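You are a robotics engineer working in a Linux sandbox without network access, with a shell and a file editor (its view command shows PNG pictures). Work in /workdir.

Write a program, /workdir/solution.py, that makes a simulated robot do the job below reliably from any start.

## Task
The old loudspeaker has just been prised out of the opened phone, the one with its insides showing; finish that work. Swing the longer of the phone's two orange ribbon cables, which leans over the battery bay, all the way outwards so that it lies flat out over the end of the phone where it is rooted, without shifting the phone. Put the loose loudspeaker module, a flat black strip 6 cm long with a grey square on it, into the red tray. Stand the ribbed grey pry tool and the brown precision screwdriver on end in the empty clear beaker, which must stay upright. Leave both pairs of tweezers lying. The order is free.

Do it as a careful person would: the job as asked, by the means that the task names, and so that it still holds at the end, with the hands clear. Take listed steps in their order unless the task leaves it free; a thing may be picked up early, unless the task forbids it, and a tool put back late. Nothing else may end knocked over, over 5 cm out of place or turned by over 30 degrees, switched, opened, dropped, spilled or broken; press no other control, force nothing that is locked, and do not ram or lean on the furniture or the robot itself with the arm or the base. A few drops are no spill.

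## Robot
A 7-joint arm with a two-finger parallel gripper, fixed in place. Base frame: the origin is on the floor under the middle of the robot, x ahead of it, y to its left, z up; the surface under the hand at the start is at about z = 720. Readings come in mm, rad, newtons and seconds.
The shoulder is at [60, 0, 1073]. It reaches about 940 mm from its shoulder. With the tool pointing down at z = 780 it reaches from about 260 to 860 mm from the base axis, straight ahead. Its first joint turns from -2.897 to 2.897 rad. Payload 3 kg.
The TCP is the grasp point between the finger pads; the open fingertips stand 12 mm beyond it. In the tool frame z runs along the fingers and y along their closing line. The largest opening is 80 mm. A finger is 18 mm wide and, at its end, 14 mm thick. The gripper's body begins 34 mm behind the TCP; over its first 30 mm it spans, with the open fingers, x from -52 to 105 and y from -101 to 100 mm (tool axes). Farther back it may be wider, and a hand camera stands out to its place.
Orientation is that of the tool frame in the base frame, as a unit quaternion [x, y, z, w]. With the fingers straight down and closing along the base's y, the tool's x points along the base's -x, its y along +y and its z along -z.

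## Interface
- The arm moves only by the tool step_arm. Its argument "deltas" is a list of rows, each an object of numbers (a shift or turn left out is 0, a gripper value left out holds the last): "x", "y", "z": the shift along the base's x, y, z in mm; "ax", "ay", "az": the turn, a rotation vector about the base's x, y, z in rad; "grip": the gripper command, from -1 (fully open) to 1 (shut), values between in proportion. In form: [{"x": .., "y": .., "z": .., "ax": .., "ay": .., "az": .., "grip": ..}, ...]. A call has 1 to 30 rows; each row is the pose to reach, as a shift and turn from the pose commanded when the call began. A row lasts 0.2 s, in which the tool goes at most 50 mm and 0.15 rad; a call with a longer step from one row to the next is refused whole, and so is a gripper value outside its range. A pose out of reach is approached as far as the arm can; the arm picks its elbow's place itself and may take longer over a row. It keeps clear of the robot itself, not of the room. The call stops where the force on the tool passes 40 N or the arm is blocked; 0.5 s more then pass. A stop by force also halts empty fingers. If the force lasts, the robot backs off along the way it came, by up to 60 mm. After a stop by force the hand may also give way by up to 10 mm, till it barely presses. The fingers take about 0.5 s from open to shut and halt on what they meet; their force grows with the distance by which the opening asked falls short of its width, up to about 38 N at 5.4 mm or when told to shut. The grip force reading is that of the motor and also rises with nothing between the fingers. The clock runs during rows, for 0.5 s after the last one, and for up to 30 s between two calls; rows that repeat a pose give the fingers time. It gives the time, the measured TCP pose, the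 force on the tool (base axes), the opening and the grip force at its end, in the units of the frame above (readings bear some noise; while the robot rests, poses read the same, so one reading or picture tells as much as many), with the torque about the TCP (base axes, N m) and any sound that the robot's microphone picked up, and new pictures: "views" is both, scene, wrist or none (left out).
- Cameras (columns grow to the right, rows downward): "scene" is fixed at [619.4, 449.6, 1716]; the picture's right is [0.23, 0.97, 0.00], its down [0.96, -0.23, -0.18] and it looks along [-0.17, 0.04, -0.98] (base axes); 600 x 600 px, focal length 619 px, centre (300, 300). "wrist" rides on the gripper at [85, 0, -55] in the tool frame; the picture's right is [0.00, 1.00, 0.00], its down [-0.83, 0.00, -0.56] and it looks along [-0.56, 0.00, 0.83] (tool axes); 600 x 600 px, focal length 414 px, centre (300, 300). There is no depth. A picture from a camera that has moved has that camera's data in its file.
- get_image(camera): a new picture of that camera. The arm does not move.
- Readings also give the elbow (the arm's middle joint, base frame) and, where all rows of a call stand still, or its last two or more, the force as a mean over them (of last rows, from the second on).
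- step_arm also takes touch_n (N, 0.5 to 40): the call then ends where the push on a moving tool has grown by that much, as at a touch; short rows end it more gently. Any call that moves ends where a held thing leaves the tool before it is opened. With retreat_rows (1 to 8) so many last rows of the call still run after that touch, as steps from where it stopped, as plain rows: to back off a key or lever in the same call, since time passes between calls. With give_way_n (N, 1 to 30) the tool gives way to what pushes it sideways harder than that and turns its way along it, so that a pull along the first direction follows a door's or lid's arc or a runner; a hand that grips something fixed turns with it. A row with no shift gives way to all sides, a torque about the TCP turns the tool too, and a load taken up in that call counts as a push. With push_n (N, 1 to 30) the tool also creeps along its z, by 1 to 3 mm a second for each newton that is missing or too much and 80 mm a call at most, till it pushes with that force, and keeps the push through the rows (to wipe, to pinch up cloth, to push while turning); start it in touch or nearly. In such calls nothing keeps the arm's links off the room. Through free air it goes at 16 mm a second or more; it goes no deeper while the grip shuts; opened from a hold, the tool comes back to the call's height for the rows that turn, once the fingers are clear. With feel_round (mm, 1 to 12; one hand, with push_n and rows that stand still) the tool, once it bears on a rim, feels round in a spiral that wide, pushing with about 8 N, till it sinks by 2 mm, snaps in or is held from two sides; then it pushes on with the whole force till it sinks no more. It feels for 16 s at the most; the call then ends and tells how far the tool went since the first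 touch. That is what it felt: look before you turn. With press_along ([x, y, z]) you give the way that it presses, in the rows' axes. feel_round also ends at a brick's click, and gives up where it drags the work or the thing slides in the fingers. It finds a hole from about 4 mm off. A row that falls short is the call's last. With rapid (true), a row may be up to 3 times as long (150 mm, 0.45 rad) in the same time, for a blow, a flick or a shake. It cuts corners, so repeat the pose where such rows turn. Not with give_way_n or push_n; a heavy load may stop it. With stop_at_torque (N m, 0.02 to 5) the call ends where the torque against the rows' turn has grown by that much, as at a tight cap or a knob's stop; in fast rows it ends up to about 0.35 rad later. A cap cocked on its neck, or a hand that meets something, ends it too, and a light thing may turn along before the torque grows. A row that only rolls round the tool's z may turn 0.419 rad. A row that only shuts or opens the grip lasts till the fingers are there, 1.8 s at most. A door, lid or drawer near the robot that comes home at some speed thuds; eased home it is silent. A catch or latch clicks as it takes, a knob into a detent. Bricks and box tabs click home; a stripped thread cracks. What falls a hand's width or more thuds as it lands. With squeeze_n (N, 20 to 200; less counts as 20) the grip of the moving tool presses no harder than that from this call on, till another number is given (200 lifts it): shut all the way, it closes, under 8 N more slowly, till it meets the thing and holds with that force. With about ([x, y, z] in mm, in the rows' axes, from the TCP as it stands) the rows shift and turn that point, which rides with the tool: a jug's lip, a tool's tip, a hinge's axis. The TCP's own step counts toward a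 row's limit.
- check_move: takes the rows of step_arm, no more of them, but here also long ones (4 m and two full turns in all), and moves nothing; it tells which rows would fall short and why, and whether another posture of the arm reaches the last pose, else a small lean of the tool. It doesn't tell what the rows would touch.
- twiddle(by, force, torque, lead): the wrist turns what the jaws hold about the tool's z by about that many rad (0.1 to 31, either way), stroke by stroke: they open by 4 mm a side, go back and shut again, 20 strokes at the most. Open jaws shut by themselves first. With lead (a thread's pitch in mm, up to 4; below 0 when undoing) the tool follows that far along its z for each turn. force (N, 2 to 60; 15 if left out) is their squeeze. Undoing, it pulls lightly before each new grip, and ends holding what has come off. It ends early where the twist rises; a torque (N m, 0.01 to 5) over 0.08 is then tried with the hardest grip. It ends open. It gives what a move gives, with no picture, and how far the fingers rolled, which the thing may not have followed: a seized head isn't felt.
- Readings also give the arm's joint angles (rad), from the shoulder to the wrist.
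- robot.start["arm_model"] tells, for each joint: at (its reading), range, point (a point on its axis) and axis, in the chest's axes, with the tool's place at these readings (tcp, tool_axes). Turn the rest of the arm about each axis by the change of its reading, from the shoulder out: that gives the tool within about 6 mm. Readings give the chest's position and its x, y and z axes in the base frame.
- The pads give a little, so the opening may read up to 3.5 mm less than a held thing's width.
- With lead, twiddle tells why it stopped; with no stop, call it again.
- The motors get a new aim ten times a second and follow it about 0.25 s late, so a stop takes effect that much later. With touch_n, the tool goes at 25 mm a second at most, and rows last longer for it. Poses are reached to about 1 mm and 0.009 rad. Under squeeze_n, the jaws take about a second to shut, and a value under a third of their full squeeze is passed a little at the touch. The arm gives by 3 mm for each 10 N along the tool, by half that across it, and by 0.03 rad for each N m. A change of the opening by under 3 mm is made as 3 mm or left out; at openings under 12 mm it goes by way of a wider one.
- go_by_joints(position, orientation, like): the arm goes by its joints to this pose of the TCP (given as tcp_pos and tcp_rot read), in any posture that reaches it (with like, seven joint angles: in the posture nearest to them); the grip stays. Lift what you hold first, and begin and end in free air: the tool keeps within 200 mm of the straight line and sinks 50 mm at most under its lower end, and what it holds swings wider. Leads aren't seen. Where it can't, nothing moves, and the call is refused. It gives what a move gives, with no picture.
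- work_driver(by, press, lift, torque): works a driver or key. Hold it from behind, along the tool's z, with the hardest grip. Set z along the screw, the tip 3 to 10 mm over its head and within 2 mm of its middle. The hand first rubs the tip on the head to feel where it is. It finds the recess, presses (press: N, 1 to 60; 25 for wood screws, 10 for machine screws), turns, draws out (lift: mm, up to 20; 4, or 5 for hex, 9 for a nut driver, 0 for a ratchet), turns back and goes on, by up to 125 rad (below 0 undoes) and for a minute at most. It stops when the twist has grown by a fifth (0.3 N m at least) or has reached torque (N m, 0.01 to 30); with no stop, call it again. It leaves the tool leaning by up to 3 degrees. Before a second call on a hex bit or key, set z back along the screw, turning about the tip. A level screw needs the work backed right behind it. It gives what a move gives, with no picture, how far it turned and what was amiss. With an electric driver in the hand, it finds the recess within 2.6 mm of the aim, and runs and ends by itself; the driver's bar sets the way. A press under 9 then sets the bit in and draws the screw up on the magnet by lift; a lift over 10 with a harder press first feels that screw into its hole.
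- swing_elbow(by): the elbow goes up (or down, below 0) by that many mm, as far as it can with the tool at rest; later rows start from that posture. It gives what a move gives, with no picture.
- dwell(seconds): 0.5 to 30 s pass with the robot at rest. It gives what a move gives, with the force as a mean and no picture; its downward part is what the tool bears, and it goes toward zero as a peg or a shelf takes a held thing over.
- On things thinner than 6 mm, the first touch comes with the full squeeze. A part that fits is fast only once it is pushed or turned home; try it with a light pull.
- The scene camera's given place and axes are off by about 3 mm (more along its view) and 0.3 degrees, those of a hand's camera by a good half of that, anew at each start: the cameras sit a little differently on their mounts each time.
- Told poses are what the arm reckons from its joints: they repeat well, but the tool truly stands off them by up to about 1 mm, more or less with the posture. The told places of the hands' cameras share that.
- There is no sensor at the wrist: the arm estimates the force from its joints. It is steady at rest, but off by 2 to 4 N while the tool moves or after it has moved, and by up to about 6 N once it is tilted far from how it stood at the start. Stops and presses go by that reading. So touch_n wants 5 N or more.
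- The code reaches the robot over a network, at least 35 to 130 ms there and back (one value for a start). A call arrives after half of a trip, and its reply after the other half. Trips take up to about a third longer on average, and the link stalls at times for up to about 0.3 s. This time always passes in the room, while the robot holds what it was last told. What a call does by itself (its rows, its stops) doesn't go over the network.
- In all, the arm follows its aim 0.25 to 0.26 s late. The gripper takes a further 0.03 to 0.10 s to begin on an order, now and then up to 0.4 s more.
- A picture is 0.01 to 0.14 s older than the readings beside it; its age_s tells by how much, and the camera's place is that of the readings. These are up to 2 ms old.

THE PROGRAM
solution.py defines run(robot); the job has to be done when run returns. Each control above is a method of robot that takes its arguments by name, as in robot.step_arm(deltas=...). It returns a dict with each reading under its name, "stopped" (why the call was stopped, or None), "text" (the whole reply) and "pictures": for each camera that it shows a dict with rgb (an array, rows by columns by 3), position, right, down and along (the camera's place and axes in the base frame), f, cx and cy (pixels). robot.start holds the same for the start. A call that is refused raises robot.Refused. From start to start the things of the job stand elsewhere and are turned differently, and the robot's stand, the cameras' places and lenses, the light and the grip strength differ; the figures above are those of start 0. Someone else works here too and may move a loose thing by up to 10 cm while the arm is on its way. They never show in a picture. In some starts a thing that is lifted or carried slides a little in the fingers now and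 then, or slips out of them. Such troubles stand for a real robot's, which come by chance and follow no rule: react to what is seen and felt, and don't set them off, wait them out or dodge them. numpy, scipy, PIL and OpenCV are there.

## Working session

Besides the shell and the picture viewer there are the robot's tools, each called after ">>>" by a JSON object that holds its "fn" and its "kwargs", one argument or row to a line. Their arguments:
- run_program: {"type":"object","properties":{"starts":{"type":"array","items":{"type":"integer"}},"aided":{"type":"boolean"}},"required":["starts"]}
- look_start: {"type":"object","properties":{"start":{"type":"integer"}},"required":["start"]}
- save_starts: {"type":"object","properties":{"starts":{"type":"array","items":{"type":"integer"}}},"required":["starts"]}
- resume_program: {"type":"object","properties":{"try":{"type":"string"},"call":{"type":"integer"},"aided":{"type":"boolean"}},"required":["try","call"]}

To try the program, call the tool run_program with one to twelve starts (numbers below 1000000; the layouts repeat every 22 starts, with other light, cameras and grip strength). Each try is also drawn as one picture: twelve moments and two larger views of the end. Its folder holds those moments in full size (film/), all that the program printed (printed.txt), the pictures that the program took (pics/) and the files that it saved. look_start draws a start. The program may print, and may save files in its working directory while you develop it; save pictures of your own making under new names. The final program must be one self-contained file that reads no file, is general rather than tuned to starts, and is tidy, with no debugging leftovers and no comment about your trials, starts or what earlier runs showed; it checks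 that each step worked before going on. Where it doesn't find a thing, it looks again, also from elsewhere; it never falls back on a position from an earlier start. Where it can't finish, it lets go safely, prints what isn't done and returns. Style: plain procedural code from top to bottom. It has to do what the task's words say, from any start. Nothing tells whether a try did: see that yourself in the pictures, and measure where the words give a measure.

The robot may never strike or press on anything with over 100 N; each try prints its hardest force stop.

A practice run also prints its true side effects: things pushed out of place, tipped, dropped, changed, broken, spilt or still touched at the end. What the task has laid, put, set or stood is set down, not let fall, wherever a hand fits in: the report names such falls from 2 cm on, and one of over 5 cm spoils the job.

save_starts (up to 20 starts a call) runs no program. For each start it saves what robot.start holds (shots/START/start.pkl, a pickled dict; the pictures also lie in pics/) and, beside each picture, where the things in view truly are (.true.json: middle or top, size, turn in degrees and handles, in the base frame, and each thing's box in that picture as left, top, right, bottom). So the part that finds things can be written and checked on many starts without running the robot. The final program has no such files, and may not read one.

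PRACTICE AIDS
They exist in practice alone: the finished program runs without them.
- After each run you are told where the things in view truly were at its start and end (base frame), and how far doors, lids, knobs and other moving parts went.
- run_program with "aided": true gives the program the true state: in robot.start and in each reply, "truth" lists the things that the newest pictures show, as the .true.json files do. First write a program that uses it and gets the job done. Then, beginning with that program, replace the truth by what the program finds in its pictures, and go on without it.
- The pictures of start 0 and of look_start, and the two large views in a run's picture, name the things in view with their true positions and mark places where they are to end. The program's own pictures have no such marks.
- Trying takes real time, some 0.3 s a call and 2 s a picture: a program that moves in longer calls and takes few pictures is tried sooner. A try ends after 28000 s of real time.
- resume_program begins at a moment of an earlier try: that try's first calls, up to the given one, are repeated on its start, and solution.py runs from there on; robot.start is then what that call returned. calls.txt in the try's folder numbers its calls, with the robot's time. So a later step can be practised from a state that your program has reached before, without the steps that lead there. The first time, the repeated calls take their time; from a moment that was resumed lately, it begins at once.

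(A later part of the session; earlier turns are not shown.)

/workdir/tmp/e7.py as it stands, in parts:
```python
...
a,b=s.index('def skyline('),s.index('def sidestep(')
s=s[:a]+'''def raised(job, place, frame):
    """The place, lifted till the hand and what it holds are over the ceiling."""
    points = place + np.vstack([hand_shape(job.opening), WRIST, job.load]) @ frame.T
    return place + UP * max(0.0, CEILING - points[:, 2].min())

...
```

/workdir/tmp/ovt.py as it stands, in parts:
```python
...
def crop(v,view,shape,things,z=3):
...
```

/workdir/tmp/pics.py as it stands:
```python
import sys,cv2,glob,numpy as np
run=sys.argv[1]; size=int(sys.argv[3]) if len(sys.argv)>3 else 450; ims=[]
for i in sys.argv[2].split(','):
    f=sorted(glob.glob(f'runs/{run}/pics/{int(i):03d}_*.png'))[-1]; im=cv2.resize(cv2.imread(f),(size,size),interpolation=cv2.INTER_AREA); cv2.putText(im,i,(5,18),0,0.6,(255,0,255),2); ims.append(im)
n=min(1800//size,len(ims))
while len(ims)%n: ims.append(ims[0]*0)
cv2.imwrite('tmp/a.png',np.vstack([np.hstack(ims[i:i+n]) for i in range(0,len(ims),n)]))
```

```bash
cd /workdir && sed -n 460,900p solution.py
```

```text
        if shape is not PHONE:                    # the tray's floor counts as wood
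            colours *= ~is_red(layers)[..., None]
        if shape is DRIVER:                       # steel tools beside it must not count against it
            colours *= ~((layers[..., :1] > -0.5) & (layers[..., 2:3] > 0.27))
    return (colours * EMPHASIS).astype(np.float32), 0.3 + 0.7 * layers[..., 3]


def guesses(view, shape, centre, half, count):
    """The places and headings within a square of the table at which the shape's stencil matches best."""
    own = grid((0, 0), np.hypot(*outline(shape)[1::2]) + 12, shape.scale)
    paint, weight, _ = stencil(view, shape, own[..., 0], own[..., 1], shape.scale)
    rim = len(weight) // 2
    points = grid(centre, half + rim * shape.scale, shape.scale)
    colours, seen = colours_at(view, shape, points)
    size = [fft.next_fast_len(len(points), True)] * 2
    spectra = fft.rfft2(np.stack([*np.moveaxis(colours, 2, 0), (colours ** 2).sum(2), seen]), size)
    points = points[rim:-rim, rim:-rim]
    best, best_heading = np.zeros(points.shape[:2]), np.zeros(points.shape[:2])
    for heading in np.arange(0, 2 * np.pi, np.pi / 32):
        spin = cv2.getRotationMatrix2D((rim, rim), -np.degrees(heading), 1)
        turned, mask = (cv2.warpAffine(image, spin, weight.shape) for image in (paint, weight))
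        kernel = np.stack([*np.moveaxis(turned, 2, 0), np.ones_like(mask), (turned ** 2).sum(2)]) * mask
        terms = spectra * fft.rfft2(kernel, size).conj()
        shared, total = fft.irfft2([terms[:3].sum(0), terms[3:].sum(0)], size)[:, :len(best), :len(best)]
        best_heading[shared > best * total] = heading
        best = np.maximum(best, shared / total)
    best *= blur(~is_clutter(sample(view, points)) | is_red(sample(view, points)), 45 / shape.scale) > 0.3
    found = []
    for _ in range(count):
        at = np.unravel_index(best.argmax(), best.shape)
        found.append(SimpleNamespace(place=points[at], heading=best_heading[at]))
        best[np.linalg.norm(points - points[at], axis=2) < 30] = 0
    return found


def refine(view, shape, guess):
    """The best match near a guess, with a score up to 1 that needs every part of the shape to look right."""
    scale, (u0, u1, v0, v1) = shape.scale / 2.5, outline(shape)
    u, v = np.meshgrid(np.arange(u0 - 10, u1 + 10, scale), np.arange(v0 - 10, v1 + 10, scale))
    paint, weight, parts = stencil(view, shape, u, v, scale)
    own = np.dstack([u, v, 0 * u])

    def placed(change):
        return guess.place + [change[0], change[1], 0], guess.heading + change[2] / u1

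    def shown(change):
        place, heading = placed(change)
        colours, seen = colours_at(view, shape, place + own @ turn(UP * heading).T)
        if shape in TOOLS and view.camera == "wrist":         # it may lie partly on something dark
            colours[(parts < 6) & (colours[..., 0] < -0.6)] *= 0.3
        return colours, seen

    def likeness(change):
        colours, seen = shown(change)
        total = (weight * ((colours ** 2).sum(2) + seen * (paint ** 2).sum(2))).sum()
        return 2 * (weight * (colours * paint).sum(2)).sum() / total

    simplex = np.vstack([np.zeros(3), shape.scale * np.eye(3)])
    change = optimize.minimize(lambda values: -likeness(values), simplex[0], method="Nelder-Mead",
                               options=dict(initial_simplex=simplex, xatol=0.15, maxfev=150)).x
    colours, seen = shown(change)
    clear = (weight > 0.5) & (seen > 0.9)
    masks = [clear & (parts == number) for number in np.unique(parts[clear])]
    pattern = 0.0
    if len(masks) > 0.6 * parts.max():
        got, wanted = (np.array([image[mask].mean(0) for mask in masks]) for image in (colours, paint))
        got, wanted = got - got.mean(0), wanted - wanted.mean(0)
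        pattern = max(0.0, 2 * (got * wanted).sum() / (got ** 2 + wanted ** 2).sum())
    place, heading = placed(change)
    return SimpleNamespace(place=place, heading=heading, score=likeness(change) * pattern ** 2)


def profile(shape, spacing):
    """Places along a round tool, with its radius and colour there."""
    u = np.arange(*outline(shape)[:2], spacing)
    radius, paint = np.zeros(len(u)), np.zeros((len(u), 3))
    for u0, u1, _, v1, colour in shape.patches:
        radius[(u >= u0) & (u < u1)], paint[(u >= u0) & (u < u1)] = v1, colour
    return u, radius, paint * EMPHASIS


def soundness(view, shape, thing):
    """From 0 to 1: whether each long part of a round tool shows, with its own colour and between two edges."""
    marks, hidden = [1.0], 0
    for u0, u1, _, radius, colour in shape.patches:
        if u1 - u0 < 10 or radius < 3:
            continue
        across = np.arange(-radius - 4, radius + 4.1, 0.25)
        own = np.stack(np.broadcast_arrays(np.linspace(u0 + 3, u1 - 3, 24)[:, None], across, shape.middle), -1)
        cuts = sample(view, thing.place + own @ turn(UP * thing.heading).T)
        cuts = cuts[(cuts[..., 3] > 0.99).all(1), :, :3]
        if len(cuts) < 8:
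            hidden += 1
            continue
        cut = np.median(cuts, 0)
        miss = np.median(cut[np.abs(across) < radius / 2], 0) - colour
        steps = np.linalg.norm((cut[6:] - cut[:-6]) * EMPHASIS, axis=1)
        marks += [2 - np.linalg.norm((miss - (0.15, 0, 0)) / (0.6, 0.054, 0.096)),
                  10 * min(steps[:24].max(), steps[-24:].max()) - 0.5]
    return max(0.0, min(*marks, 0.75 ** hidden))


def trace(view, shape, thing):
    """A round tool's place and heading, made exact by its two long edges and by the bands around it.

    Its colour and its rounded shading tell it from its shadow.
    """
    u, radius, paint = profile(shape, 0.5)
    lines = np.array(list(product(np.arange(-9, 9.1, 0.25), np.arange(-0.12, 0.121, 0.004))))
    axes = lines[:, :1] + lines[:, 1:] * u

    def filtered(place, heading, ticks, rise, sigma, order):
        own = np.stack(np.broadcast_arrays(*ticks, shape.middle + rise), -1)
        layers = sample(view, place + own @ turn(UP * heading).T)
        seen = ndimage.minimum_filter(layers[..., 3], 9)[..., None] > 0.99
        return ndimage.gaussian_filter(layers[..., :3] * EMPHASIS, sigma + (0,), order + (0,)) * seen

    def beside(image, share):
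        return image[np.arange(len(u)), np.rint(100 + 4 * (axes + share * radius)).astype(int).clip(0, 200)]

    strip = u[:, None], np.arange(-100, 101) / 4
    colours, slopes = (filtered(thing.place, thing.heading, strip, 0.0, (4, 1.5), (0, order)) for order in (0, 1))
    edges = np.linalg.norm(slopes, axis=2) ** 0.25
    shading = np.sign(slopes[..., 0]) * np.sqrt(np.abs(slopes[..., 0]))
    misfit = np.linalg.norm((colours - paint[:, None])[..., 1:], axis=2)
    sharpness = (beside(edges, -1) * beside(edges, 1)).sum(1)
    looks = (3 * (beside(shading, -0.6) - beside(shading, 0.6)) - sum(beside(misfit, k) for k in (-0.7, 0, 0.7))).sum(1)
    rough = axes[(sharpness + 0.08 * looks).argmax()]
    offset, slope = lines[(sharpness * (np.abs(axes - rough).max(1) < 3)).argmax()]
    place, heading = thing.place + offset * level(thing.heading + np.pi / 2), thing.heading + slope
    shifts = np.arange(-8, 8.1, 0.25)
    bands = filtered(place, heading, (u[:, None] + shifts, 0.0), 0.9 * radius[:, None], (2, 0), (1, 0))
    wanted = ndimage.gaussian_filter1d(paint, 2, axis=0, order=1)
    shift = shifts[(bands * wanted[:, None]).sum((0, 2)).argmax()]
    return SimpleNamespace(place=place + shift * level(heading), heading=heading, score=thing.score)


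def blade_shows(view, thing):
    """Up to 1: how clearly a line, however thin, runs on where the pry tool's blade should be."""
    u, v = np.meshgrid(np.arange(60, 72.0), np.arange(-6, 6.1, 0.5))
    layers = sample(view, thing.place + np.dstack([u, v, 0 * u + PRY.middle]) @ turn(UP * thing.heading).T)
    cut = np.median(layers[..., :3], 1) * EMPHASIS
    contrast = np.linalg.norm(cut[7:-7] - (cut[0] + cut[-1]) / 2, axis=1).max()
    return min(contrast / 0.4, 1.0) if (layers[..., 3] > 0.99).all() else 0.5


def search(view, shape, centre, half, count=1):
    """The likeliest places for a thing within a square of the table, best first."""
    if shape is BEAKER:
        return search_beaker(view, centre, half, count)
    found = []
    for guess in guesses(view, shape, centre, half, 1 if shape is TRAY else 4 + int(half / 60)):
        thing = refine(view, shape, guess)
        if shape is PRY:                          # but for the blade, its two ends look alike
            turned = SimpleNamespace(place=guess.place - 23 * level(guess.heading), heading=guess.heading + np.pi)
            thing = max(thing, refine(view, shape, turned), key=lambda way: way.score * (4 + blade_shows(view, way)))
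        if shape in TOOLS and view.camera == "wrist":         # close by, the tweezers can be told from the tools
            thing = trace(view, shape, thing)
            thing.score *= max(soundness(view, shape, thing) ** 2, 0.2)
        found.append(thing)
    found.sort(key=lambda thing: -thing.score)
    return [thing for k, thing in enumerate(found)
            if all(np.linalg.norm(thing.place - better.place) > 30 for better in found[:k])][:count]


def beaker_scores(view, places, gap):
    """How well the faint edges of the beaker's foot and rim show, for each of the places."""
    ring = np.column_stack([np.cos(np.arange(48) * np.pi / 24), np.sin(np.arange(48) * np.pi / 24), np.zeros(48)])
    eye = view.position
    smooth = blur(view.layers, max(0.6, 0.4 * gap * view.f / (eye[2] - TABLE)))
    light = np.where(is_clutter(smooth) | (smooth[..., 3] < 0.99), np.nan, smooth[..., 0]).astype(np.float32)
    shades, tints = [], []
    for side in (-gap, gap):
        offsets = np.vstack([ring * (BEAKER_FOOT + side), ring * (BEAKER_RADIUS + 0.8 * side) + UP * BEAKER_HEIGHT])
        points = places[:, None] + offsets
        rays = (points - eye)[..., :2] / (eye[2] - points[..., 2:])
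        spans = [np.linalg.norm(eye[:2] + rays * (eye[2] - TABLE - share * BEAKER_HEIGHT) - places[:, None, :2], axis=2)
                 - BEAKER_FOOT - share * (BEAKER_RADIUS - BEAKER_FOOT) for share in (0, 0.25, 0.5, 0.75, 1)]
        tints.append((np.min(spans, 0) < 0) & (np.max(spans, 0) > 0))
        shades.append(np.where(sample(view, points)[..., 3] > 0.99, sample(view, points, light), np.nan))
    expected = tints[1].astype(float) - tints[0]
    step = np.nan_to_num(np.clip((shades[0] - shades[1]) / 0.08, -1, 1))
    return (expected * step).sum(1) / np.maximum(np.abs(expected).sum(1), 48)


def search_beaker(view, centre, half, count=1):
    """The likeliest places for the beaker, best first."""
    points = grid(centre, half, 3.5)
    layers = sample(view, points)
    places = points[blur(~is_clutter(layers) * layers[..., 3], 7) > 0.4]
    if not len(places):
        return [SimpleNamespace(place=np.array(centre), heading=0.0, score=0.0)]
    scores = np.hstack([beaker_scores(view, places[k:k + 5000], 3.0) for k in range(0, len(places), 5000)])
    nudges = np.array([(a, b, 0) for a, b in product(np.arange(-3, 3.1, 0.5), repeat=2)])
    found = []
    for _ in range(count):
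        guess = places[scores.argmax()]
        fine = beaker_scores(view, guess + nudges, 2.5)
        close = fine >= fine.max() - 0.03
        found.append(SimpleNamespace(place=guess + nudges[close].mean(0), heading=0.0, score=fine.max()))
        scores[np.linalg.norm(places - guess, axis=1) < 50] = -1
    return sorted(found, key=lambda beaker: -beaker.score)


def walls_show(view, beaker):
    """Up to 1: how clearly the beaker's two walls, or from above the halves of its rim, show where they should be."""
    places = grid(beaker.place, 8, 0.5).reshape(-1, 1, 3)
    x, y, _ = np.moveaxis(view.position - places, 2, 0)
    if np.hypot(x, y).min() > BEAKER_RADIUS:
        heights, around = np.arange(12, BEAKER_HEIGHT - 2, 2.0)[:, None], np.arccos(BEAKER_RADIUS / np.hypot(x, y))
    else:
        heights, around = BEAKER_HEIGHT, np.linspace(0, np.pi, 90)
    radii = np.interp(heights, (0, BEAKER_HEIGHT), (BEAKER_FOOT, BEAKER_RADIUS))
    smooth = blur(view.layers, 1.5)
    scores = []
    for side in (-1, 1):
        angle = np.arctan2(y, x) + side * around
        outward = np.dstack([np.cos(angle), np.sin(angle), 0 * angle])
        inner, outer = (sample(view, places + outward * (radii + gap) + UP * heights, smooth) for gap in (-1.2, 1.2))
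        seen = (inner[..., 3] > 0.99) & (outer[..., 3] > 0.99) & (outer[..., 0] > -0.7)
        step = np.clip((outer[..., 0] - inner[..., 0]) / 0.06, -1, 1)
        scores.append((step * seen).sum(1) / np.maximum(seen.sum(1), 15))
    return np.minimum(*scores).max()


def standing(view, shape, beaker):
    """The best match for a tool on end in the beaker: points along its axis, and how clearly it shows."""
    u, radius, paint = profile(shape, 4.0)
    feet = grid(beaker.place, 35, 5.0).reshape(-1, 3)
    feet = feet[np.linalg.norm(feet - beaker.place, axis=1) < 34] + BEAKER_FLOOR * UP
    rests = np.array([beaker.place + reach * level(angle) + 108 * UP
                      for reach, angle in product((26, 33), np.arange(0, 2 * np.pi, 0.07))])
    ways = (rests[:, None] - feet).reshape(-1, 1, 3)
    ways /= np.linalg.norm(ways, axis=2, keepdims=True)
    axes = np.tile(feet, (len(rests), 1))[:, None] + ways * (outline(shape)[1] - u[:, None])
    sights = (axes - view.position) / np.linalg.norm(axes - view.position, axis=2, keepdims=True)
    sides = np.cross(ways, sights)
    sideways = np.linalg.norm(sides, axis=2, keepdims=True) + 1e-6
    smooth = blur(view.layers[..., :3] * EMPHASIS, 1.5)
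    middle = sample(view, axes, smooth)
    fitting = np.exp(-((middle - paint - TINT * EMPHASIS) ** 2 * [0.7, 3, 5]).sum(2))
    left, right = (np.linalg.norm(sample(view, axes + sides / sideways * way * 0.6 * radius[:, None], smooth)
                                  - sample(view, axes + sides / sideways * way * (radius[:, None] + 2), smooth), axis=2)
                   for way in (1, -1))
    evidence = fitting * np.minimum(np.minimum(left, right) / 0.4, 1) * np.minimum(sideways[..., 0] / 0.3, 1)
    scores = evidence[:, radius > 3].mean(1)
    return SimpleNamespace(axis=axes[scores.argmax()], score=scores.max())


# ---------------------------------------------------------------- finding things

def look(job, target, height, facing=None):
    """Takes a picture of the target with the hand camera; False if the arm can't get there."""
    pose = look_from(job, target, height, facing)
    if pose:
        travel(job, *pose)
        job.view = take(job, "wrist")
    return bool(pose)


def inspect(job, shape, target):
    """Looks down on the target with the hand camera; the thing, if it shows near there."""
    target = np.array([target[0], target[1], TABLE])
    for _ in range(2):
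        if not look(job, target, 360 if shape is TRAY else 250):
            return None
        thing = search(job.view, shape, target, 130)[0]
        miss = np.linalg.norm(thing.place - target)
        if thing.score < 0.6 * shape.least or miss < 45:
            break
        target = thing.place
    return thing if thing.score >= shape.least * (0.8 if miss < 6 else 1) else None


def places_to_look(job, shape, hint):
    """Where the thing should be, then where the scene camera suggests, then all over the bench."""
    if hint is not None:
        yield hint
    for guess in search(job.scene, shape, job.middle, BENCH, 5):
        if guess.score > 0.15:
            yield guess.place
    spots = grid(job.middle, BENCH, 20.0)
    layers = sample(job.scene, spots)
    pieces = ndimage.label(blur(~is_clutter(layers) * layers[..., 3], 2) > 0.45)[0]
    spots = spots[pieces == 1 + np.bincount(pieces.ravel())[1:].argmax()]
    reach = np.linalg.norm((spots - job.shoulder)[:, :2], axis=1)
    targets = spots[(reach > 330) & (reach < 880) & (distance_on(job.bulky, spots) > 80)]
    unseen = np.linalg.norm(targets[:, None] - spots[reach < 920], axis=2) < 140
    while unseen.sum(1).max(initial=0) > 20:
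        best = unseen.sum(1).argmax()
        yield targets[best]
        unseen = unseen[:, ~unseen[best]]


def locate(job, shape, hint=None):
    for target in places_to_look(job, shape, hint):
        thing = inspect(job, shape, target)
        if thing:
            if shape is not TRAY and outside(TRAY, job.tray, thing.place) < 0:
                thing.place = thing.place + TRAY_FLOOR * UP
            return thing
    raise RuntimeError(f"the {shape.name} is nowhere to be seen")


def own_coordinates(thing, points):
    return (points - thing.place) @ turn(UP * thing.heading)


def outside(shape, thing, points):
    """How far points lie outside the thing's outline, seen from above."""
    u0, u1, v0, v1 = outline(shape)
    own = own_coordinates(thing, points)
    return np.maximum(np.maximum(u0 - own[..., 0], own[..., 0] - u1), np.maximum(v0 - own[..., 1], own[..., 1] - v1))


def chart(mask, points):
    """A map of the distance from the marked ones among a grid's points."""
    scale = points[0, 1, 0] - points[0, 0, 0]
    field = ndimage.distance_transform_edt(~mask) - ndimage.distance_transform_edt(mask)
    return SimpleNamespace(corner=points[0, 0, :2], scale=scale, field=scale * field if mask.any() else field + 999)


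def distance_on(plan, points):
    cells = np.rint((points[..., :2] - plan.corner) / plan.scale).astype(int).clip(0, len(plan.field) - 1)
    return plan.field[cells[..., 1], cells[..., 0]]


def chart_bench(job, shape, thing):
    """Charts all that is broader than a phone or out of sight, leaving out a thing known to be flat.

    That is where nothing should fall. It is also taken to stand high, except past a bare edge of the bench.
    """
    points = grid(job.middle, BENCH + 100, 2.5)

    def grown(mask, by):
        return chart(mask, points).field < by

    levels = []
    unknown = (outside(TRAY, job.tray, points) > 15) & (outside(PHONE, job.phone, points) > 15)
    for height in (BULKY_HEIGHT / 2, BULKY_HEIGHT):
        layers = sample(job.scene, points + height * UP)
        behind = points + height * UP + (points + height * UP - job.eye) * height / (job.eye[2] - TABLE - height)
        mask = (is_clutter(layers) | (layers[..., 3] < 0.9)) & unknown & (outside(shape, thing, behind) > 7)
        mask = grown(grown(blur(mask, 0.8) > 0.45, 15), -15)
        holes = ndimage.label(~mask)[0]
        levels.append(mask | (np.bincount(holes.ravel())[holes] < 800))
    mask = levels[0] & levels[1]
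    pieces = ndimage.label(~mask)[0]
    bench = pieces == 1 + np.bincount(pieces.ravel())[1:].argmax()
    corners = cv2.convexHull(np.argwhere(bench)[:, ::-1].astype(np.int32))
    hull = cv2.fillConvexPoly(np.zeros(mask.shape, np.uint8), corners, 1) > 0
    past_edge = chart(bench, points).field < np.clip(chart(hull, points).field, 0, 200) + 15
    high = mask & ~(past_edge & (layers[..., 3] > 0.9) & ~grown(hull, -15))
    job.brink, job.bulky = (chart(grown(grown(area, -25), 27) & grown(grown(area, -44), 75), points)
                            for area in (mask, high))


def chart_flat(job, shape, thing):
    """Everything that lies about the thing, from the hand camera where it has a good view."""
    points = grid(thing.place, 390, 1.5)
    near, far = sample(job.view, points + 3 * UP), sample(job.scene, points + 3 * UP)
    close = (near[..., 3] > 0.99) & (np.linalg.norm((points - job.view.position)[..., :2], axis=2) < 240)
    layers = np.where(close[..., None], near, far)
    mask = blur(is_clutter(layers) | (layers[..., 3] < 0.99), 0.8) > 0.45
    light = blur(job.view.layers[..., 0], 0.7)
    specks = cv2.morphologyEx(light, cv2.MORPH_BLACKHAT, np.ones((27, 27), np.uint8)) > 0.56
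    specks = sample(job.view, points + UP, cv2.dilate(specks.astype(np.float32), np.ones((5, 5), np.uint8))) > 0.5
    away = (outside(shape, thing, points) > 4) & (outside(TRAY, job.tray, points) > 0)
    return chart((mask | ndimage.binary_dilation(specks & close & ~mask & away)) & away, points)


def draw_back(job):
    """Folds the arm, and swings it as far aside as it takes to give the scene camera a free view."""
    options = []
    for swing in (0, -0.3, 0.3, -0.6, 0.6, -0.9, -1.2):
        heading = bearing(job.middle - job.shoulder) + swing
        place = job.shoulder + 330 * level(heading) - 60 * UP
        rays = place + np.outer((0, 300), UP) - job.eye
        hidden = job.eye + rays * (TABLE - job.eye[2]) / rays[:, 2:]
        room = np.linalg.norm(hidden - job.middle, axis=1).min()
        options.append((max(0, 370 - room) + 150 * abs(swing), place, hand_axes(heading)))
    travel(job, *min(options, key=lambda option: option[0])[1:])


def survey(job):
    """Charts the beaker, the tray and whatever else stands high."""
    draw_back(job)
    job.scene = take(job, "scene")
    job.scene.position = job.scene.position + job.scene_shift
    job.tray = search(job.scene, TRAY, job.middle, BENCH)[0]
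    seen = search(job.scene, BEAKER, job.middle, BENCH)[0]
    if job.beaker is None or np.linalg.norm(seen.place - job.beaker.place) > 6:
        job.beaker = locate(job, BEAKER, seen.place)
        shift = job.beaker.place - seen.place
        if np.linalg.norm(shift) < 16:            # the scene camera sits a little off its told place
            job.scene_shift = job.scene_shift + shift
            job.scene.position = job.scene.position + shift
            job.tray.place = job.tray.place + shift
    if job.tray.score < TRAY.least:
        job.tray = locate(job, TRAY)
    job.phone = search(job.scene, PHONE, job.middle, BENCH)[0]
    chart_bench(job, PHONE, job.phone)


# ---------------------------------------------------------------- choosing poses

def gaps(job, points):
    """How far points are from the beaker, the tray, bulky things, those if very tall, and flat things."""
    height = points[..., 2] - TABLE
    radius = np.linalg.norm((points - job.beaker.place)[..., :2], axis=-1)
    wall = np.interp(height, (0, BEAKER_HEIGHT), (BEAKER_FOOT, BEAKER_RADIUS)) - 2
    bulky = distance_on(job.bulky, points)
    sideways = (np.maximum(radius - BEAKER_RADIUS, wall - radius), np.abs(outside(TRAY, job.tray, points) + 4) - 4,
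                bulky, bulky, distance_on(job.flat, points))
    tops = (BEAKER_HEIGHT, TRAY_HEIGHT, BULKY_HEIGHT, 160, 9)
    return np.stack([np.where((side > 0) & (height > top), np.hypot(side, height - top), np.maximum(side, height - top))
                     for side, top in zip(sideways, tops)], -1)


def crowding(least_gaps):
    """The cost of coming that near to each kind of thing; meeting the beaker or the tray is out of the question."""
    costs = np.maximum(0, [10, 8, 7, 0, 2] - least_gaps) ** 2 * [0.15, 0.12, 0.08, 0.0002, 0.15]
    return costs.sum(-1) + 99 * (least_gaps[..., :2] < (0.5, 2)).any(-1)


def strain(job, joints):
    """The cost of postures with the elbow folded tightly or the hand rolled nearly to its end."""
    roll = np.abs(joints[..., 6] - job.model["range"][6].mean())
    return 4 * (np.maximum(0, joints[..., 3] - 2.5) + np.maximum(0, roll - 2.4))


def cheapest(job, options, load_margin=0.0):
    """Of options with poses, an opening and a cost, the best that the arm reaches with hand, load and forearm clear.

    After a failure, places that were tried before cost more, and tighter places are taken into account.
    """
    starts = np.array([option.poses[0][0] for option in options])
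    repeats = (np.linalg.norm(starts[:, None] - job.tried, axis=2) < 7).sum(1)
    for option, count in zip(options, repeats):
        option.cost += 2.0 * count
    options = sorted(options, key=lambda option: option.cost)
```

```bash
cd /workdir && sed -n 900,1342p solution.py
```

```text
    options = sorted(options, key=lambda option: option.cost)
    best, best_cost = None, 16.0 + 2.0 * repeats.max() + 6.0 * job.attempt
    for first in range(0, len(options), 150):
        batch = [option for option in options[first:first + 150] if option.cost < best_cost]
        if not batch:
            break
        places, frames = (np.array([[pose[k] for pose in option.poses] for option in batch]) for k in (0, 1))
        to_base = np.swapaxes(frames, 2, 3)
        hands = np.array([hand_shape(option.opening) for option in batch])
        least = gaps(job, places[:, :, None] + hands[:, None] @ to_base).min((1, 2))
        if len(job.load):
            loads = places[:, :1, None] + job.load @ to_base[:, :1]
            least = np.minimum(least, gaps(job, loads).min((1, 2)) - load_margin)
        over_table = (places[:, :, None] + HAND_BODY @ to_base)[..., 2].min((1, 2)) - TABLE
        costs = [option.cost for option in batch] + crowding(least) + 0.3 * np.maximum(0, 8 - over_table) ** 2
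        hopeful = np.flatnonzero(costs < best_cost)
        if not len(hopeful):
            continue
        joints, reached = postures(job, places[hopeful].reshape(-1, 3), frames[hopeful].reshape(-1, 3, 3))
        elbow, wrist, flange = np.moveaxis(forward(job, joints)[2][:, (3, 5, 6)], 1, 0)
        arm = np.stack([flange] + [wrist + (elbow - wrist) * share for share in (0, 0.15, 0.3, 0.5)], 1)
        arm = (arm[:, :, None] + 65 * np.vstack([np.eye(3), -np.eye(3)])).reshape(len(hopeful), -1, 3)
        joints = joints.reshape(len(hopeful), -1, 7)
        leaps = np.abs(np.diff(joints, axis=1)).max((1, 2), initial=0)
        carry = 0.7 * np.maximum(0, np.abs(joints[:, 0] - job.joints).max(1) - 2) * bool(job.width)
        costs = (costs[hopeful] + crowding(gaps(job, arm).min(1) - [10, 10, 10, 10, 20]) + strain(job, joints).max(1)
                 + carry + 99 * (~reached.reshape(len(hopeful), -1).all(1) | (leaps > 3.0)))
        if costs.min() < best_cost:
            best, best_cost = batch[hopeful[costs.argmin()]], costs.min()
    check(best, "there is no room for the hand")
    job.tried = np.vstack([job.tried, best.poses[0][0]])
    return best


def carried(pose, thing, to):
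    """The pose after moving along with a thing from one place and heading to another."""
    spin = turn(UP * (to.heading - thing.heading))
    return to.place + spin @ (pose[0] - thing.place), spin @ pose[1]


def grasp_pose(spot, frame, opening, height):
    """The pose with the fingertips on the table in which the pads meet a thing of that height at the spot."""
    lowest = (hand_shape(opening)[:2 * len(FINGER)] @ frame[2]).min()
    pad = PAD @ frame.T
    miss = np.abs(pad[:, 2] - lowest - height)
    contact = pad[miss < miss.min() + 0.7].mean(0)
    return spot - [contact[0], contact[1], lowest], frame


def speaker_grasps(thing):
    """Ways to take the loudspeaker by its sides or ends; only a nearly upright hand fits into the tray.

    Fingers that close on it askew turn it as they close, which works best when they stand upright.
    """
    options = []
    for quarter, skew, lean in product(range(4), np.arange(-6, 7) * 0.125, np.arange(-0.87, 0.6, 0.087)):
        if quarter % 2 and abs(skew) > 0.4:
            continue
        width = 59.0 if quarter % 2 else SPEAKER.width
        opening = min(width + 14 + 30 * abs(skew), 79.0)
        frame = hand_axes(thing.heading + quarter * np.pi / 2 + skew, lean)
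        place = grasp_pose(thing.place, frame, opening, SPEAKER.middle)[0]
        cost = 2 * abs(lean) + abs(skew) * (4 + 20 * abs(lean)) + quarter % 2
        options += [SimpleNamespace(poses=[(place + hold * level(thing.heading), frame)], opening=opening, width=width,
                                    cost=cost + 0.03 * abs(hold), final=abs(lean) < 0.36)
                    for hold in ((0,) if quarter % 2 or abs(skew) > 0.3 else SPEAKER.holds)]
    return options


def tool_grasps(shape, thing, draw=0.0):
    """Ways to take a tool, then drawing it back; only a slanting hold near its top can stand it in the beaker."""
    along = level(thing.heading)
    options = []
    for side, lean, roll in product((0, np.pi), np.arange(-0.87, 0.6, 0.087), np.arange(-5, 6) * 0.047):
        opening = shape.width + max(7.5, 13 - 50 * abs(roll))
        bite = shape.middle - (opening / 2 + 14) * abs(roll)
        if bite < 1.2:
            continue
        frame = hand_axes(thing.heading + side, lean, roll)
        place = grasp_pose(thing.place, frame, opening, shape.middle)[0]
        forwards = np.arcsin(frame[:, 2] @ along)
        for hold in shape.holds:
            final = hold <= shape.top and forwards > 0.5 and bite > 4
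            cost = 0.4 * (shape.middle - bite) + 0.3 * max(0, abs(hold + 12) - 42)        # the ends are a last resort
            if final:
                cost += 3 * abs(forwards - 0.76) + 0.05 * abs(hold - shape.holds[0])
            else:
                cost += abs(lean) + 0.01 * abs(hold + 15)
            poses = [(place + hold * along, frame)]
            if draw:
                poses.append((place + (hold - draw) * along + (1 + 15 * abs(roll)) * UP,
                              hand_axes(thing.heading + side, lean, 1.6 * roll)))
            options.append(SimpleNamespace(poses=poses, opening=opening, width=shape.width, cost=cost, final=final))
    return options


def grasps(job, shape, thing):
    """Ways to take a thing; the pry tool is drawn out from under whatever lies on its blade."""
    if shape is SPEAKER:
        return speaker_grasps(thing)
    blade = thing.place + np.outer((55, 65, 75), level(thing.heading))
    return tool_grasps(shape, thing, 24.0 if shape is PRY and distance_on(job.flat, blade).min() < 14 else 0.0)


def choose_drag(job, shape, thing):
    """Poses in which an edge of the shut fingertips bears across a thing and draws it lengthwise into the open."""
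    along = level(thing.heading)
    options = []
    for stroke in (-90, -60, -35, 35, 60, 90):
        shift = stroke / 2 if shape is SPEAKER else stroke            # the flat strip slips under the fingers
        track = thing.place + np.outer(outline(shape)[stroke > 0] + np.linspace(0.1, 1, 20) * shift, along)
        room, clearance = gaps(job, thing.place + shift * along)[:3].min(), gaps(job, track).min(0)
        blocked = clearance[:2].min() < 0 or distance_on(job.brink, track).min() < 10
        cost = 0.05 * max(0, 120 - room) + 0.3 * np.clip(5 - clearance[4], 0, 15) + 99 * blocked
        for skew, lean in product(ALL_ROUND, (0, -0.25, 0.25, -0.5, 0.5, -0.75)):
            if shape is SPEAKER or not lean or abs(np.cos(skew)) > 0.45:
                frame = hand_axes(thing.heading + skew, lean)
                place = grasp_pose(thing.place + 2 * shape.middle * UP, frame, 0.0, 0.0)[0]
                options += [SimpleNamespace(poses=[(place + (hold + k * stroke) * along, frame) for k in (0, 0.5, 1)],
                                            cost=cost + abs(lean) + 0.02 * hold * np.sign(stroke), opening=0.0,
                                            place=thing.place + shift * along) for hold in shape.holds]
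    return cheapest(job, options)


def choose_free_spot(job, shape, thing, grasp):
    """A pose that lays the held thing on bare wood, where a final grasp has room."""
    spots = grid(thing.place, 330, 15.0).reshape(-1, 3)
    spots = spots[(gaps(job, spots)[:, 0] > 40) & (outside(TRAY, job.tray, spots) > 40)]
    spots = spots[distance_on(job.flat, spots) > 12]
    u0, u1, v0, v1 = outline(shape)
    footprint = block((u0, u1), (v0, v1), (0, 0), 5)
    regrasp = min(grasps(job, shape, thing), key=lambda option: (not option.final, option.cost)).poses[0]
    options = []
    for twist in ALL_ROUND - np.pi:
        room = distance_on(job.flat, spots[:, None] + footprint @ turn(UP * (thing.heading + twist)).T).min(1)
        costs = (0.012 * np.maximum(0, 26 - room) ** 2 + 0.004 * np.linalg.norm(spots - thing.place, axis=1)
                 + 0.3 * abs(twist))
        for k in np.flatnonzero(room > 4):
            to = SimpleNamespace(place=spots[k], heading=thing.heading + twist)
            options.append(SimpleNamespace(poses=[carried(grasp.poses[0], thing, to), carried(regrasp, thing, to)],
                                           opening=grasp.width + 14, cost=costs[k], place=to.place))
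    check(options, "there is no free spot on the table")
    return cheapest(job, options)


def choose_spot_in_tray(job, thing, grasp):
    """A pose that lays the held loudspeaker on the tray's floor.

    Best is one that is reached low over the rim, and in which the wrist dips over nothing but the open bench.
    """
    options = []
    for along, across, twist in product((0, -25, 25, -55, 55), (0, -25, 25, -50, 50), ALL_ROUND):
        spot = job.tray.place + turn(UP * job.tray.heading) @ [along, across, TRAY_FLOOR]
        place, frame = carried(grasp.poses[0], thing, SimpleNamespace(place=spot, heading=job.tray.heading + twist))
        fall = (skimming(job, place, frame, thinning=3) - place)[2]
        cost = (0.006 * np.hypot(along, across) + 0.1 * np.linalg.norm(turn_between(job.frame, frame))
                + 0.015 * fall + 1.5 * (fall > TRAY_HEIGHT + 4))
        for tilt in (0, 0.15, 0.3):
            tilted = turn(np.cross(level(bearing(spot - job.shoulder)), UP) * tilt) @ frame
            lowest = (np.vstack([job.load, hand_shape(grasp.width)]) @ tilted[2]).min()
            pose = np.array([*place[:2], spot[2] - lowest]), tilted
            wrist = pose[0] + WRIST @ tilted.T
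            dip = ((CEILING + 45 - wrist[:, 2]) * (distance_on(job.brink, wrist) < 35)).max()
            options.append(SimpleNamespace(poses=[pose], opening=grasp.width + 12, cost=cost + 10 * tilt + 0.08 * dip))
    return cheapest(job, options, load_margin=10.0)


def choose_spot_in_beaker(job, foot, down):
    """A pose that holds the tool on end in the beaker, leaning a little away from the hand.

    The tool's lower end and its direction are given in the tool frame.
    """
    taken = job.beaker.place + np.vstack([np.zeros((0, 3)), *job.stood.values()])
    across = UP - down[2] * down
    across /= np.linalg.norm(across)
    own = np.column_stack([down, across, np.cross(down, across)])
    options = []
    for heading, tilt in product(ALL_ROUND, (0.08, 0.16, 0.24)):
        ahead = level(heading)
        left = np.cross(UP, ahead)
        frame = turn(left * tilt) @ np.column_stack([-UP, ahead, -left]) @ own.T
        aside = np.linalg.norm(turn_between(job.frame, frame))
        for back, side, drop in product((4, 11, 18), (0, -15, 15) if len(taken) else (0,), (0, 4, 8, 11, 14, 17, 24)):
            spot = job.beaker.place - back * ahead + side * left + (BEAKER_FLOOR + drop) * UP
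            shaft = spot + np.outer((0, 40, 80, 120), ahead * tilt)
            near = np.linalg.norm((taken[:, None] - shaft)[..., :2], axis=2).min(initial=99)
            cost = 0.4 * drop + 0.02 * back + 0.15 * aside + 0.03 * max(0, 17 - near) ** 2
            poses = [(at - frame @ foot, frame) for at in (spot, np.array([*spot[:2], CEILING + 20]))]
            options.append(SimpleNamespace(poses=poses, cost=cost, drop=drop, opening=20.0))
    return cheapest(job, options, load_margin=5.0)


def cable_point(phone, angle, radius):
    """A point of the straight cable when it stands at that angle from lying flat outwards."""
    own = np.stack([np.cos(angle), 0.15 + 0.12 * np.cos(angle), np.sin(angle)], -1) * np.expand_dims(radius, -1)
    return phone.place + (HINGE + own) @ turn(UP * phone.heading).T


def sweep_pose(phone, degrees, radius, lean, roll, spin, last_spin):
    """The pose of the shut fingers at a point of the sweep. They start out slanting and end upright."""
    share = np.clip((150 - degrees) / 75, 0, 1)
    frame = (hand_axes(phone.heading + np.pi, -lean * (1 - share), roll * (1 - share))
             @ turn(UP * (spin + (last_spin - spin) * share)))
    return cable_point(phone, np.radians(degrees), radius) - 12 * frame[:, 2], frame


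def choose_sweep(job, phone):
    """Poses that slip the fingertips under the cable's free end, swing it over and smooth it down."""
    arc = [(165, 102), (162, 89)] + [(a, np.interp(a, (0, 30, 90, 160), (46, 55, 72, 76))) for a in range(160, 0, -6)]
    arc.append((1, 46))
    options = []
    for lean, roll, spin, extra in product((0.7, 0.58, 0.46, 0.34), (0, -0.2, 0.2, -0.4, 0.4),
                                           (0, -0.4, 0.4, -0.8, 0.8), (0, -0.5, 0.5, -1.0, 1.0)):
        hand = lean, roll, spin, spin + extra
        options.append(SimpleNamespace(poses=[sweep_pose(phone, *arc[k], *hand) for k in (0, 2, 5, 9, 14, 22, -1)],
                                       cost=10 * (0.7 - lean) + 4 * abs(roll) + 2.5 * abs(spin) + 0.5 * abs(extra),
                                       opening=0.0, hand=hand))
    hand = cheapest(job, options).hand
    return [sweep_pose(phone, *station, *hand) for station in arc]


# ---------------------------------------------------------------- the steps

def confirm(job, shape, thing):
    """The thing as the hand camera sees it from close by, which must be where it was."""
    job.view = take(job, "wrist")
    seen = refine(job.view, shape, thing)
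    if shape in TOOLS:
        seen = trace(job.view, shape, seen)
    shows = (seen.score > 0.6 * shape.least and np.linalg.norm(seen.place - thing.place) < 7
             and abs(seen.heading - thing.heading) < 0.08)
    doubt(job, shows, thing.place, f"the {shape.name} does not show where it was")
    return seen if shows else thing


def swing_cable(job, shape):
    job.phone = locate(job, shape, job.phone.place)
    job.flat = chart_flat(job, shape, job.phone)
    poses = choose_sweep(job, job.phone)
    travel(job, poses[0][0] + 60 * UP, poses[0][1], opening=0.0)
    confirm(job, shape, job.phone)
    check(move(job, *poses[0], pace=8.0), "the fingers did not get to the cable")
    way = path(poses, 8.0)
    check(follow(job, way[:-4]), "the fingers were stopped on their way round")
    follow(job, path(way[-5:], 1.5), touch_n=6)
    move(job, job.place + 40 * UP, pace=10.0)


def cable_angle(job, shape):
    """The angle in degrees by which the long cable stands up from lying flat outwards.

    It is judged from the side, and from other sides if glare hides its colour.
    """
    angles, radii = np.meshgrid(np.arange(-14, 171, 1.0), np.arange(30, 86, 2.0), indexing="ij")
    for aside in (-1.57, 1.57, -2.2, 0.95):
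        if look(job, cable_point(job.phone, 0.0, 30.0), 230, facing=job.phone.heading + aside):
            phone = search(job.view, shape, job.phone.place, 130)[0]
            layers = sample(job.view, cable_point(phone, np.radians(angles), radii))
            orange = ((layers[..., 1] > 0.2) & (layers[..., 2] < 0.05)).mean(1)
            if phone.score > 0.4 * shape.least and orange.max() > 0.6:
                job.phone = phone
                return angles[orange > orange.max() - 0.1, 0].mean()
    raise RuntimeError("the cable does not show stretched out")


def check_cable(job, shape):
    check(cable_angle(job, shape) < 7, "the cable does not lie flat")


def pick_up(job, shape, thing, grasp):
    """Takes the thing and lifts it a little; returns it and the grasp as they were just before."""
    travel(job, grasp.poses[0][0] + 60 * UP, grasp.poses[0][1], grasp.opening)
    seen = confirm(job, shape, thing)
    grasp.poses = [carried(pose, thing, seen) for pose in grasp.poses]
    place, frame = grasp.poses[0]
    move(job, place + 60 * UP, frame)
    check(lower(job, place, 4.0) < min(2.5 + 4 * job.attempt, 13), "the fingers met something above the table")
    grip(job, 0.0)
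    check(abs(job.opening - grasp.width + 1.0) < 4.5 and not job.reply["stopped"],
          f"the fingers did not close on the {shape.name}")
    if shape in TOOLS and (job.place + job.frame @ job.camera_at)[2] > TABLE + 35:        # unless it is seen end on
        view = take(job, "wrist")                 # it may have been slid along between the open fingers
        doubt(job, soundness(view, shape, trace(view, shape, seen)) > 0.3, seen.place, f"the {shape.name} has shifted")
    u0, u1, v0, v1 = outline(shape)
    body = block((u0, u1), (v0, v1), (0, 2 * shape.middle), 8) @ turn(UP * seen.heading).T
    job.load, job.width = (seen.place + body - job.place) @ job.frame, job.opening
    job.origin = grasp.poses[0] = job.place, job.frame
    for place, frame in grasp.poses[1:]:
        check(move(job, place, frame, pace=4.0), f"the {shape.name} is caught")
        job.origin = job.place, job.frame
    move(job, job.place + 25 * UP, pace=6.0)
    return seen


def let_go(job, opening):
    """Opens the fingers and lifts the hand straight off."""
    job.load, job.width = np.zeros((0, 3)), 0.0
    grip(job, opening)
    move(job, job.place + 30 * UP, pace=6.0)


def lay_down(job, place, frame):
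    travel(job, place + 30 * UP, frame)
    check(lower(job, place, 8.0) < 8, "something is in the way where it was to be laid")
    move(job, job.place + 1.2 * UP)
    let_go(job, job.width + 13)


def drag(job, shape, thing):
    """Draws a thing out of a corner where the hand can't grasp it; returns where it should lie now."""
    plan = choose_drag(job, shape, thing)
    place, frame = plan.poses[0]
    travel(job, place + 55 * UP, frame, plan.opening)
    confirm(job, shape, thing)
    check(lower(job, place, 4.0) < 4, f"the fingers met something above the {shape.name}")
    move(job, job.place + plan.poses[-1][0] - place, pace=5.0, push_n=5, press_along=[0, 0, -1])
    move(job, job.place + 30 * UP, pace=6.0)
    return plan.place


def fetch(job, shape):
    """Gets the thing into a final grasp, by way of a free spot on the table if it lies awkwardly."""
    for detour in (3.0, 7.0, 9.0):
        thing = locate(job, shape, job.hints.pop(shape.name, None))
        chart_bench(job, shape, thing)
        job.flat = chart_flat(job, shape, thing)
        options = grasps(job, shape, thing)
        for option in options:
            option.cost += 0 if option.final else detour
        try:
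            grasp = cheapest(job, options)
        except RuntimeError:
            if job.attempt < 2 or outside(TRAY, job.tray, thing.place) < 0:
                raise
            job.hints[shape.name] = drag(job, shape, thing)
            continue
        thing = pick_up(job, shape, thing, grasp)
        if grasp.final:
            return thing, grasp
        spot = choose_free_spot(job, shape, thing, grasp)
        lay_down(job, *spot.poses[0])
        job.hints[shape.name] = spot.place
    raise RuntimeError(f"no good hold on the {shape.name}")


def stow_speaker(job, shape):
    job.tray = locate(job, TRAY, job.tray.place)
    thing, grasp = fetch(job, shape)
    job.flat = NOTHING
    lay_down(job, *choose_spot_in_tray(job, thing, grasp).poses[0])


def check_speaker(job, shape):
    job.tray = locate(job, TRAY, job.tray.place)
    seen = search(job.view, shape, job.tray.place, 110)[0]
    check(seen.score > shape.least and outside(TRAY, job.tray, seen.place) < -10,
          f"the {shape.name} is not in the tray")


def stand_tool(job, shape):
    thing, grasp = fetch(job, shape)
    place, frame = grasp.poses[0]
    down = level(thing.heading) @ frame
    foot = (thing.place + shape.middle * UP - place) @ frame + outline(shape)[1] * down
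    job.flat = NOTHING
    spot = choose_spot_in_beaker(job, foot, down)
    place, frame = spot.poses[0]
    travel(job, place + 45 * UP, frame)
    walls = walls_show(take(job, "wrist"), job.beaker)
    doubt(job, walls > 0.3, job.beaker.place, "the beaker does not show around the tool")
    check(lower(job, place, 0.0 if spot.drop else 6.0) < 12, f"the {shape.name} does not go down into the beaker")
    let_go(job, spot.opening)


def check_tool(job, shape):
    """Looks into the beaker, from above and if need be from three sides."""
    job.stood.pop(shape.name, None)
    job.beaker = locate(job, BEAKER, job.beaker.place)
    for facing in (None, np.pi, np.pi / 2, 0.0):
        if facing is None or look(job, job.beaker.place + 50 * UP, 220, facing=facing):
            seen = standing(job.view, shape, job.beaker)
            if seen.score > (0.45 if facing is None else 0.55):
                job.stood[shape.name] = seen.axis - job.beaker.place
                return
    raise RuntimeError(f"the {shape.name} does not stand in the beaker")


def put_back(job):
    lay_down(job, *job.origin)


def free_hand(job):
    """Sets down what is still held right where the hand is, and opens the fingers."""
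    if job.width:
        job.width = 0.0
        lower(job, np.array([*job.place[:2], TABLE + 12]), 0.0)
    let_go(job, min(max(job.opening + 6, 22.0), 80.0))


def succeeds(job, action, *arguments):
    """Runs an action, and tells its trouble if there is any."""
    try:
        action(job, *arguments)
    except Exception as trouble:
        print(f"{action.__name__}: {trouble}")
        return False
    return True


def accomplish(job, shape, step, verify):
    """Tries a step until its result is seen to hold."""
    for job.attempt in range(6):
        if succeeds(job, survey) and not succeeds(job, step, shape):
            if job.opening < job.width - 4:
                job.width, job.hints[shape.name] = 0.0, job.place
            if not (job.width and succeeds(job, put_back)):
                succeeds(job, free_hand)
        if job.phone and succeeds(job, verify, shape):
            return True
    return False


def run(robot):
    model = {key: np.array(value, float) for key, value in robot.start["arm_model"].items()}
    chest = np.array(robot.start["chest position"], float)
    camera = robot.start["pictures"]["scene"]
    eye, sight = np.array(camera["position"], float), np.array(camera["along"], float)
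    job = SimpleNamespace(robot=robot, model=model, chest=chest, shoulder=chest + model["point"][1], eye=eye,
                          middle=eye + sight * (TABLE - eye[2]) / sight[2], scene_shift=np.zeros(3),
                          camera_at=CAMERA_AT, beaker=None, phone=None, load=np.zeros((0, 3)), width=0.0,
                          bulky=NOTHING, hints={}, stood={}, tried=np.zeros((0, 3)), doubted={})
    note(job, robot.start)
    job.camera_at = camera_place(job, robot.start["pictures"]["wrist"])
    steps = (("lay the ribbon cable out flat", PHONE, swing_cable, check_cable),
             ("put the loudspeaker into the tray", SPEAKER, stow_speaker, check_speaker),
             ("stand the screwdriver in the beaker", DRIVER, stand_tool, check_tool),
             ("stand the pry tool in the beaker", PRY, stand_tool, check_tool))
    for _, shape, step, verify in steps:
        accomplish(job, shape, step, verify)
    undone = [title for title, shape, step, verify in steps
              if not (job.phone and succeeds(job, verify, shape) or accomplish(job, shape, step, verify))]
    succeeds(job, move, raised(job, job.place, job.frame))
    print("Not done: " + "; ".join(undone) if undone else "All done.")
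```

```bash
cd /workdir && cat > tmp/crop165.py <<'E'
from PIL import Image, ImageDraw
import glob
fs=sorted(glob.glob('runs/054_start165/film/*.png'))
print(Image.open(fs[0]).size)
W=Image.new('RGB',(4*330,3*330))
for k,f in enumerate(fs):
    im=Image.open(f).convert('RGB'); s=im.size[0]/600
    c=im.crop((int(330*s),int(130*s),int(550*s),int(350*s))).resize((330,330),Image.LANCZOS)
    d=ImageDraw.Draw(c); d.text((3,3),f.split('/')[-1],fill=(255,0,255))
    W.paste(c,(k%4*330,k//4*330))
W.save('tmp/a.png')
E
python tmp/crop165.py
```

```text
(640, 400)
```

View /workdir/tmp/a.png

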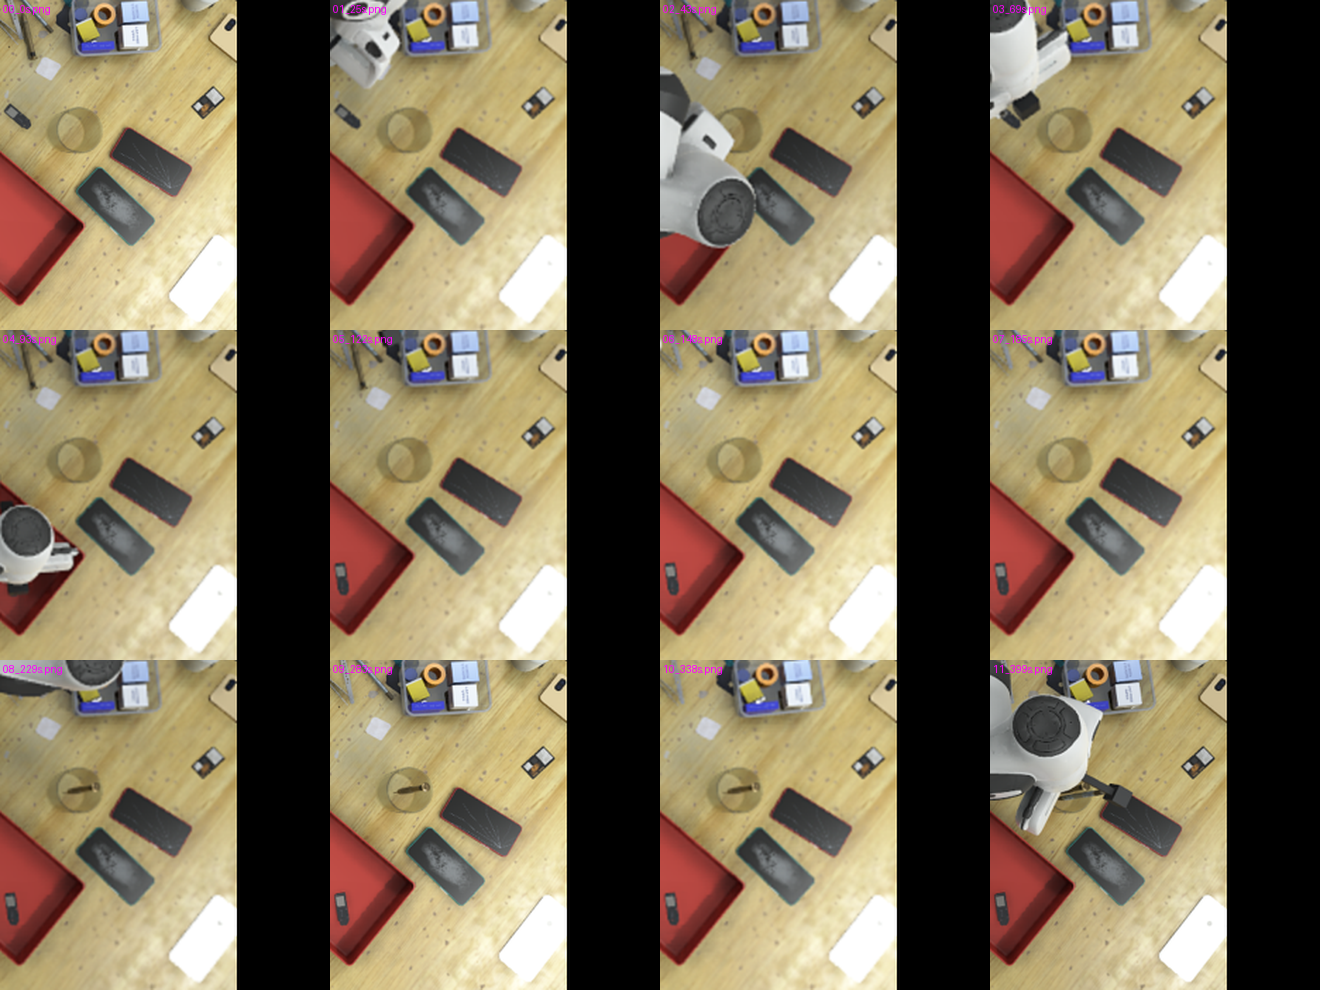

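```bash
cd /workdir && python tmp/pics.py 054_start165 143,145,150,155,169,172 430
```

```text
(no output)
```

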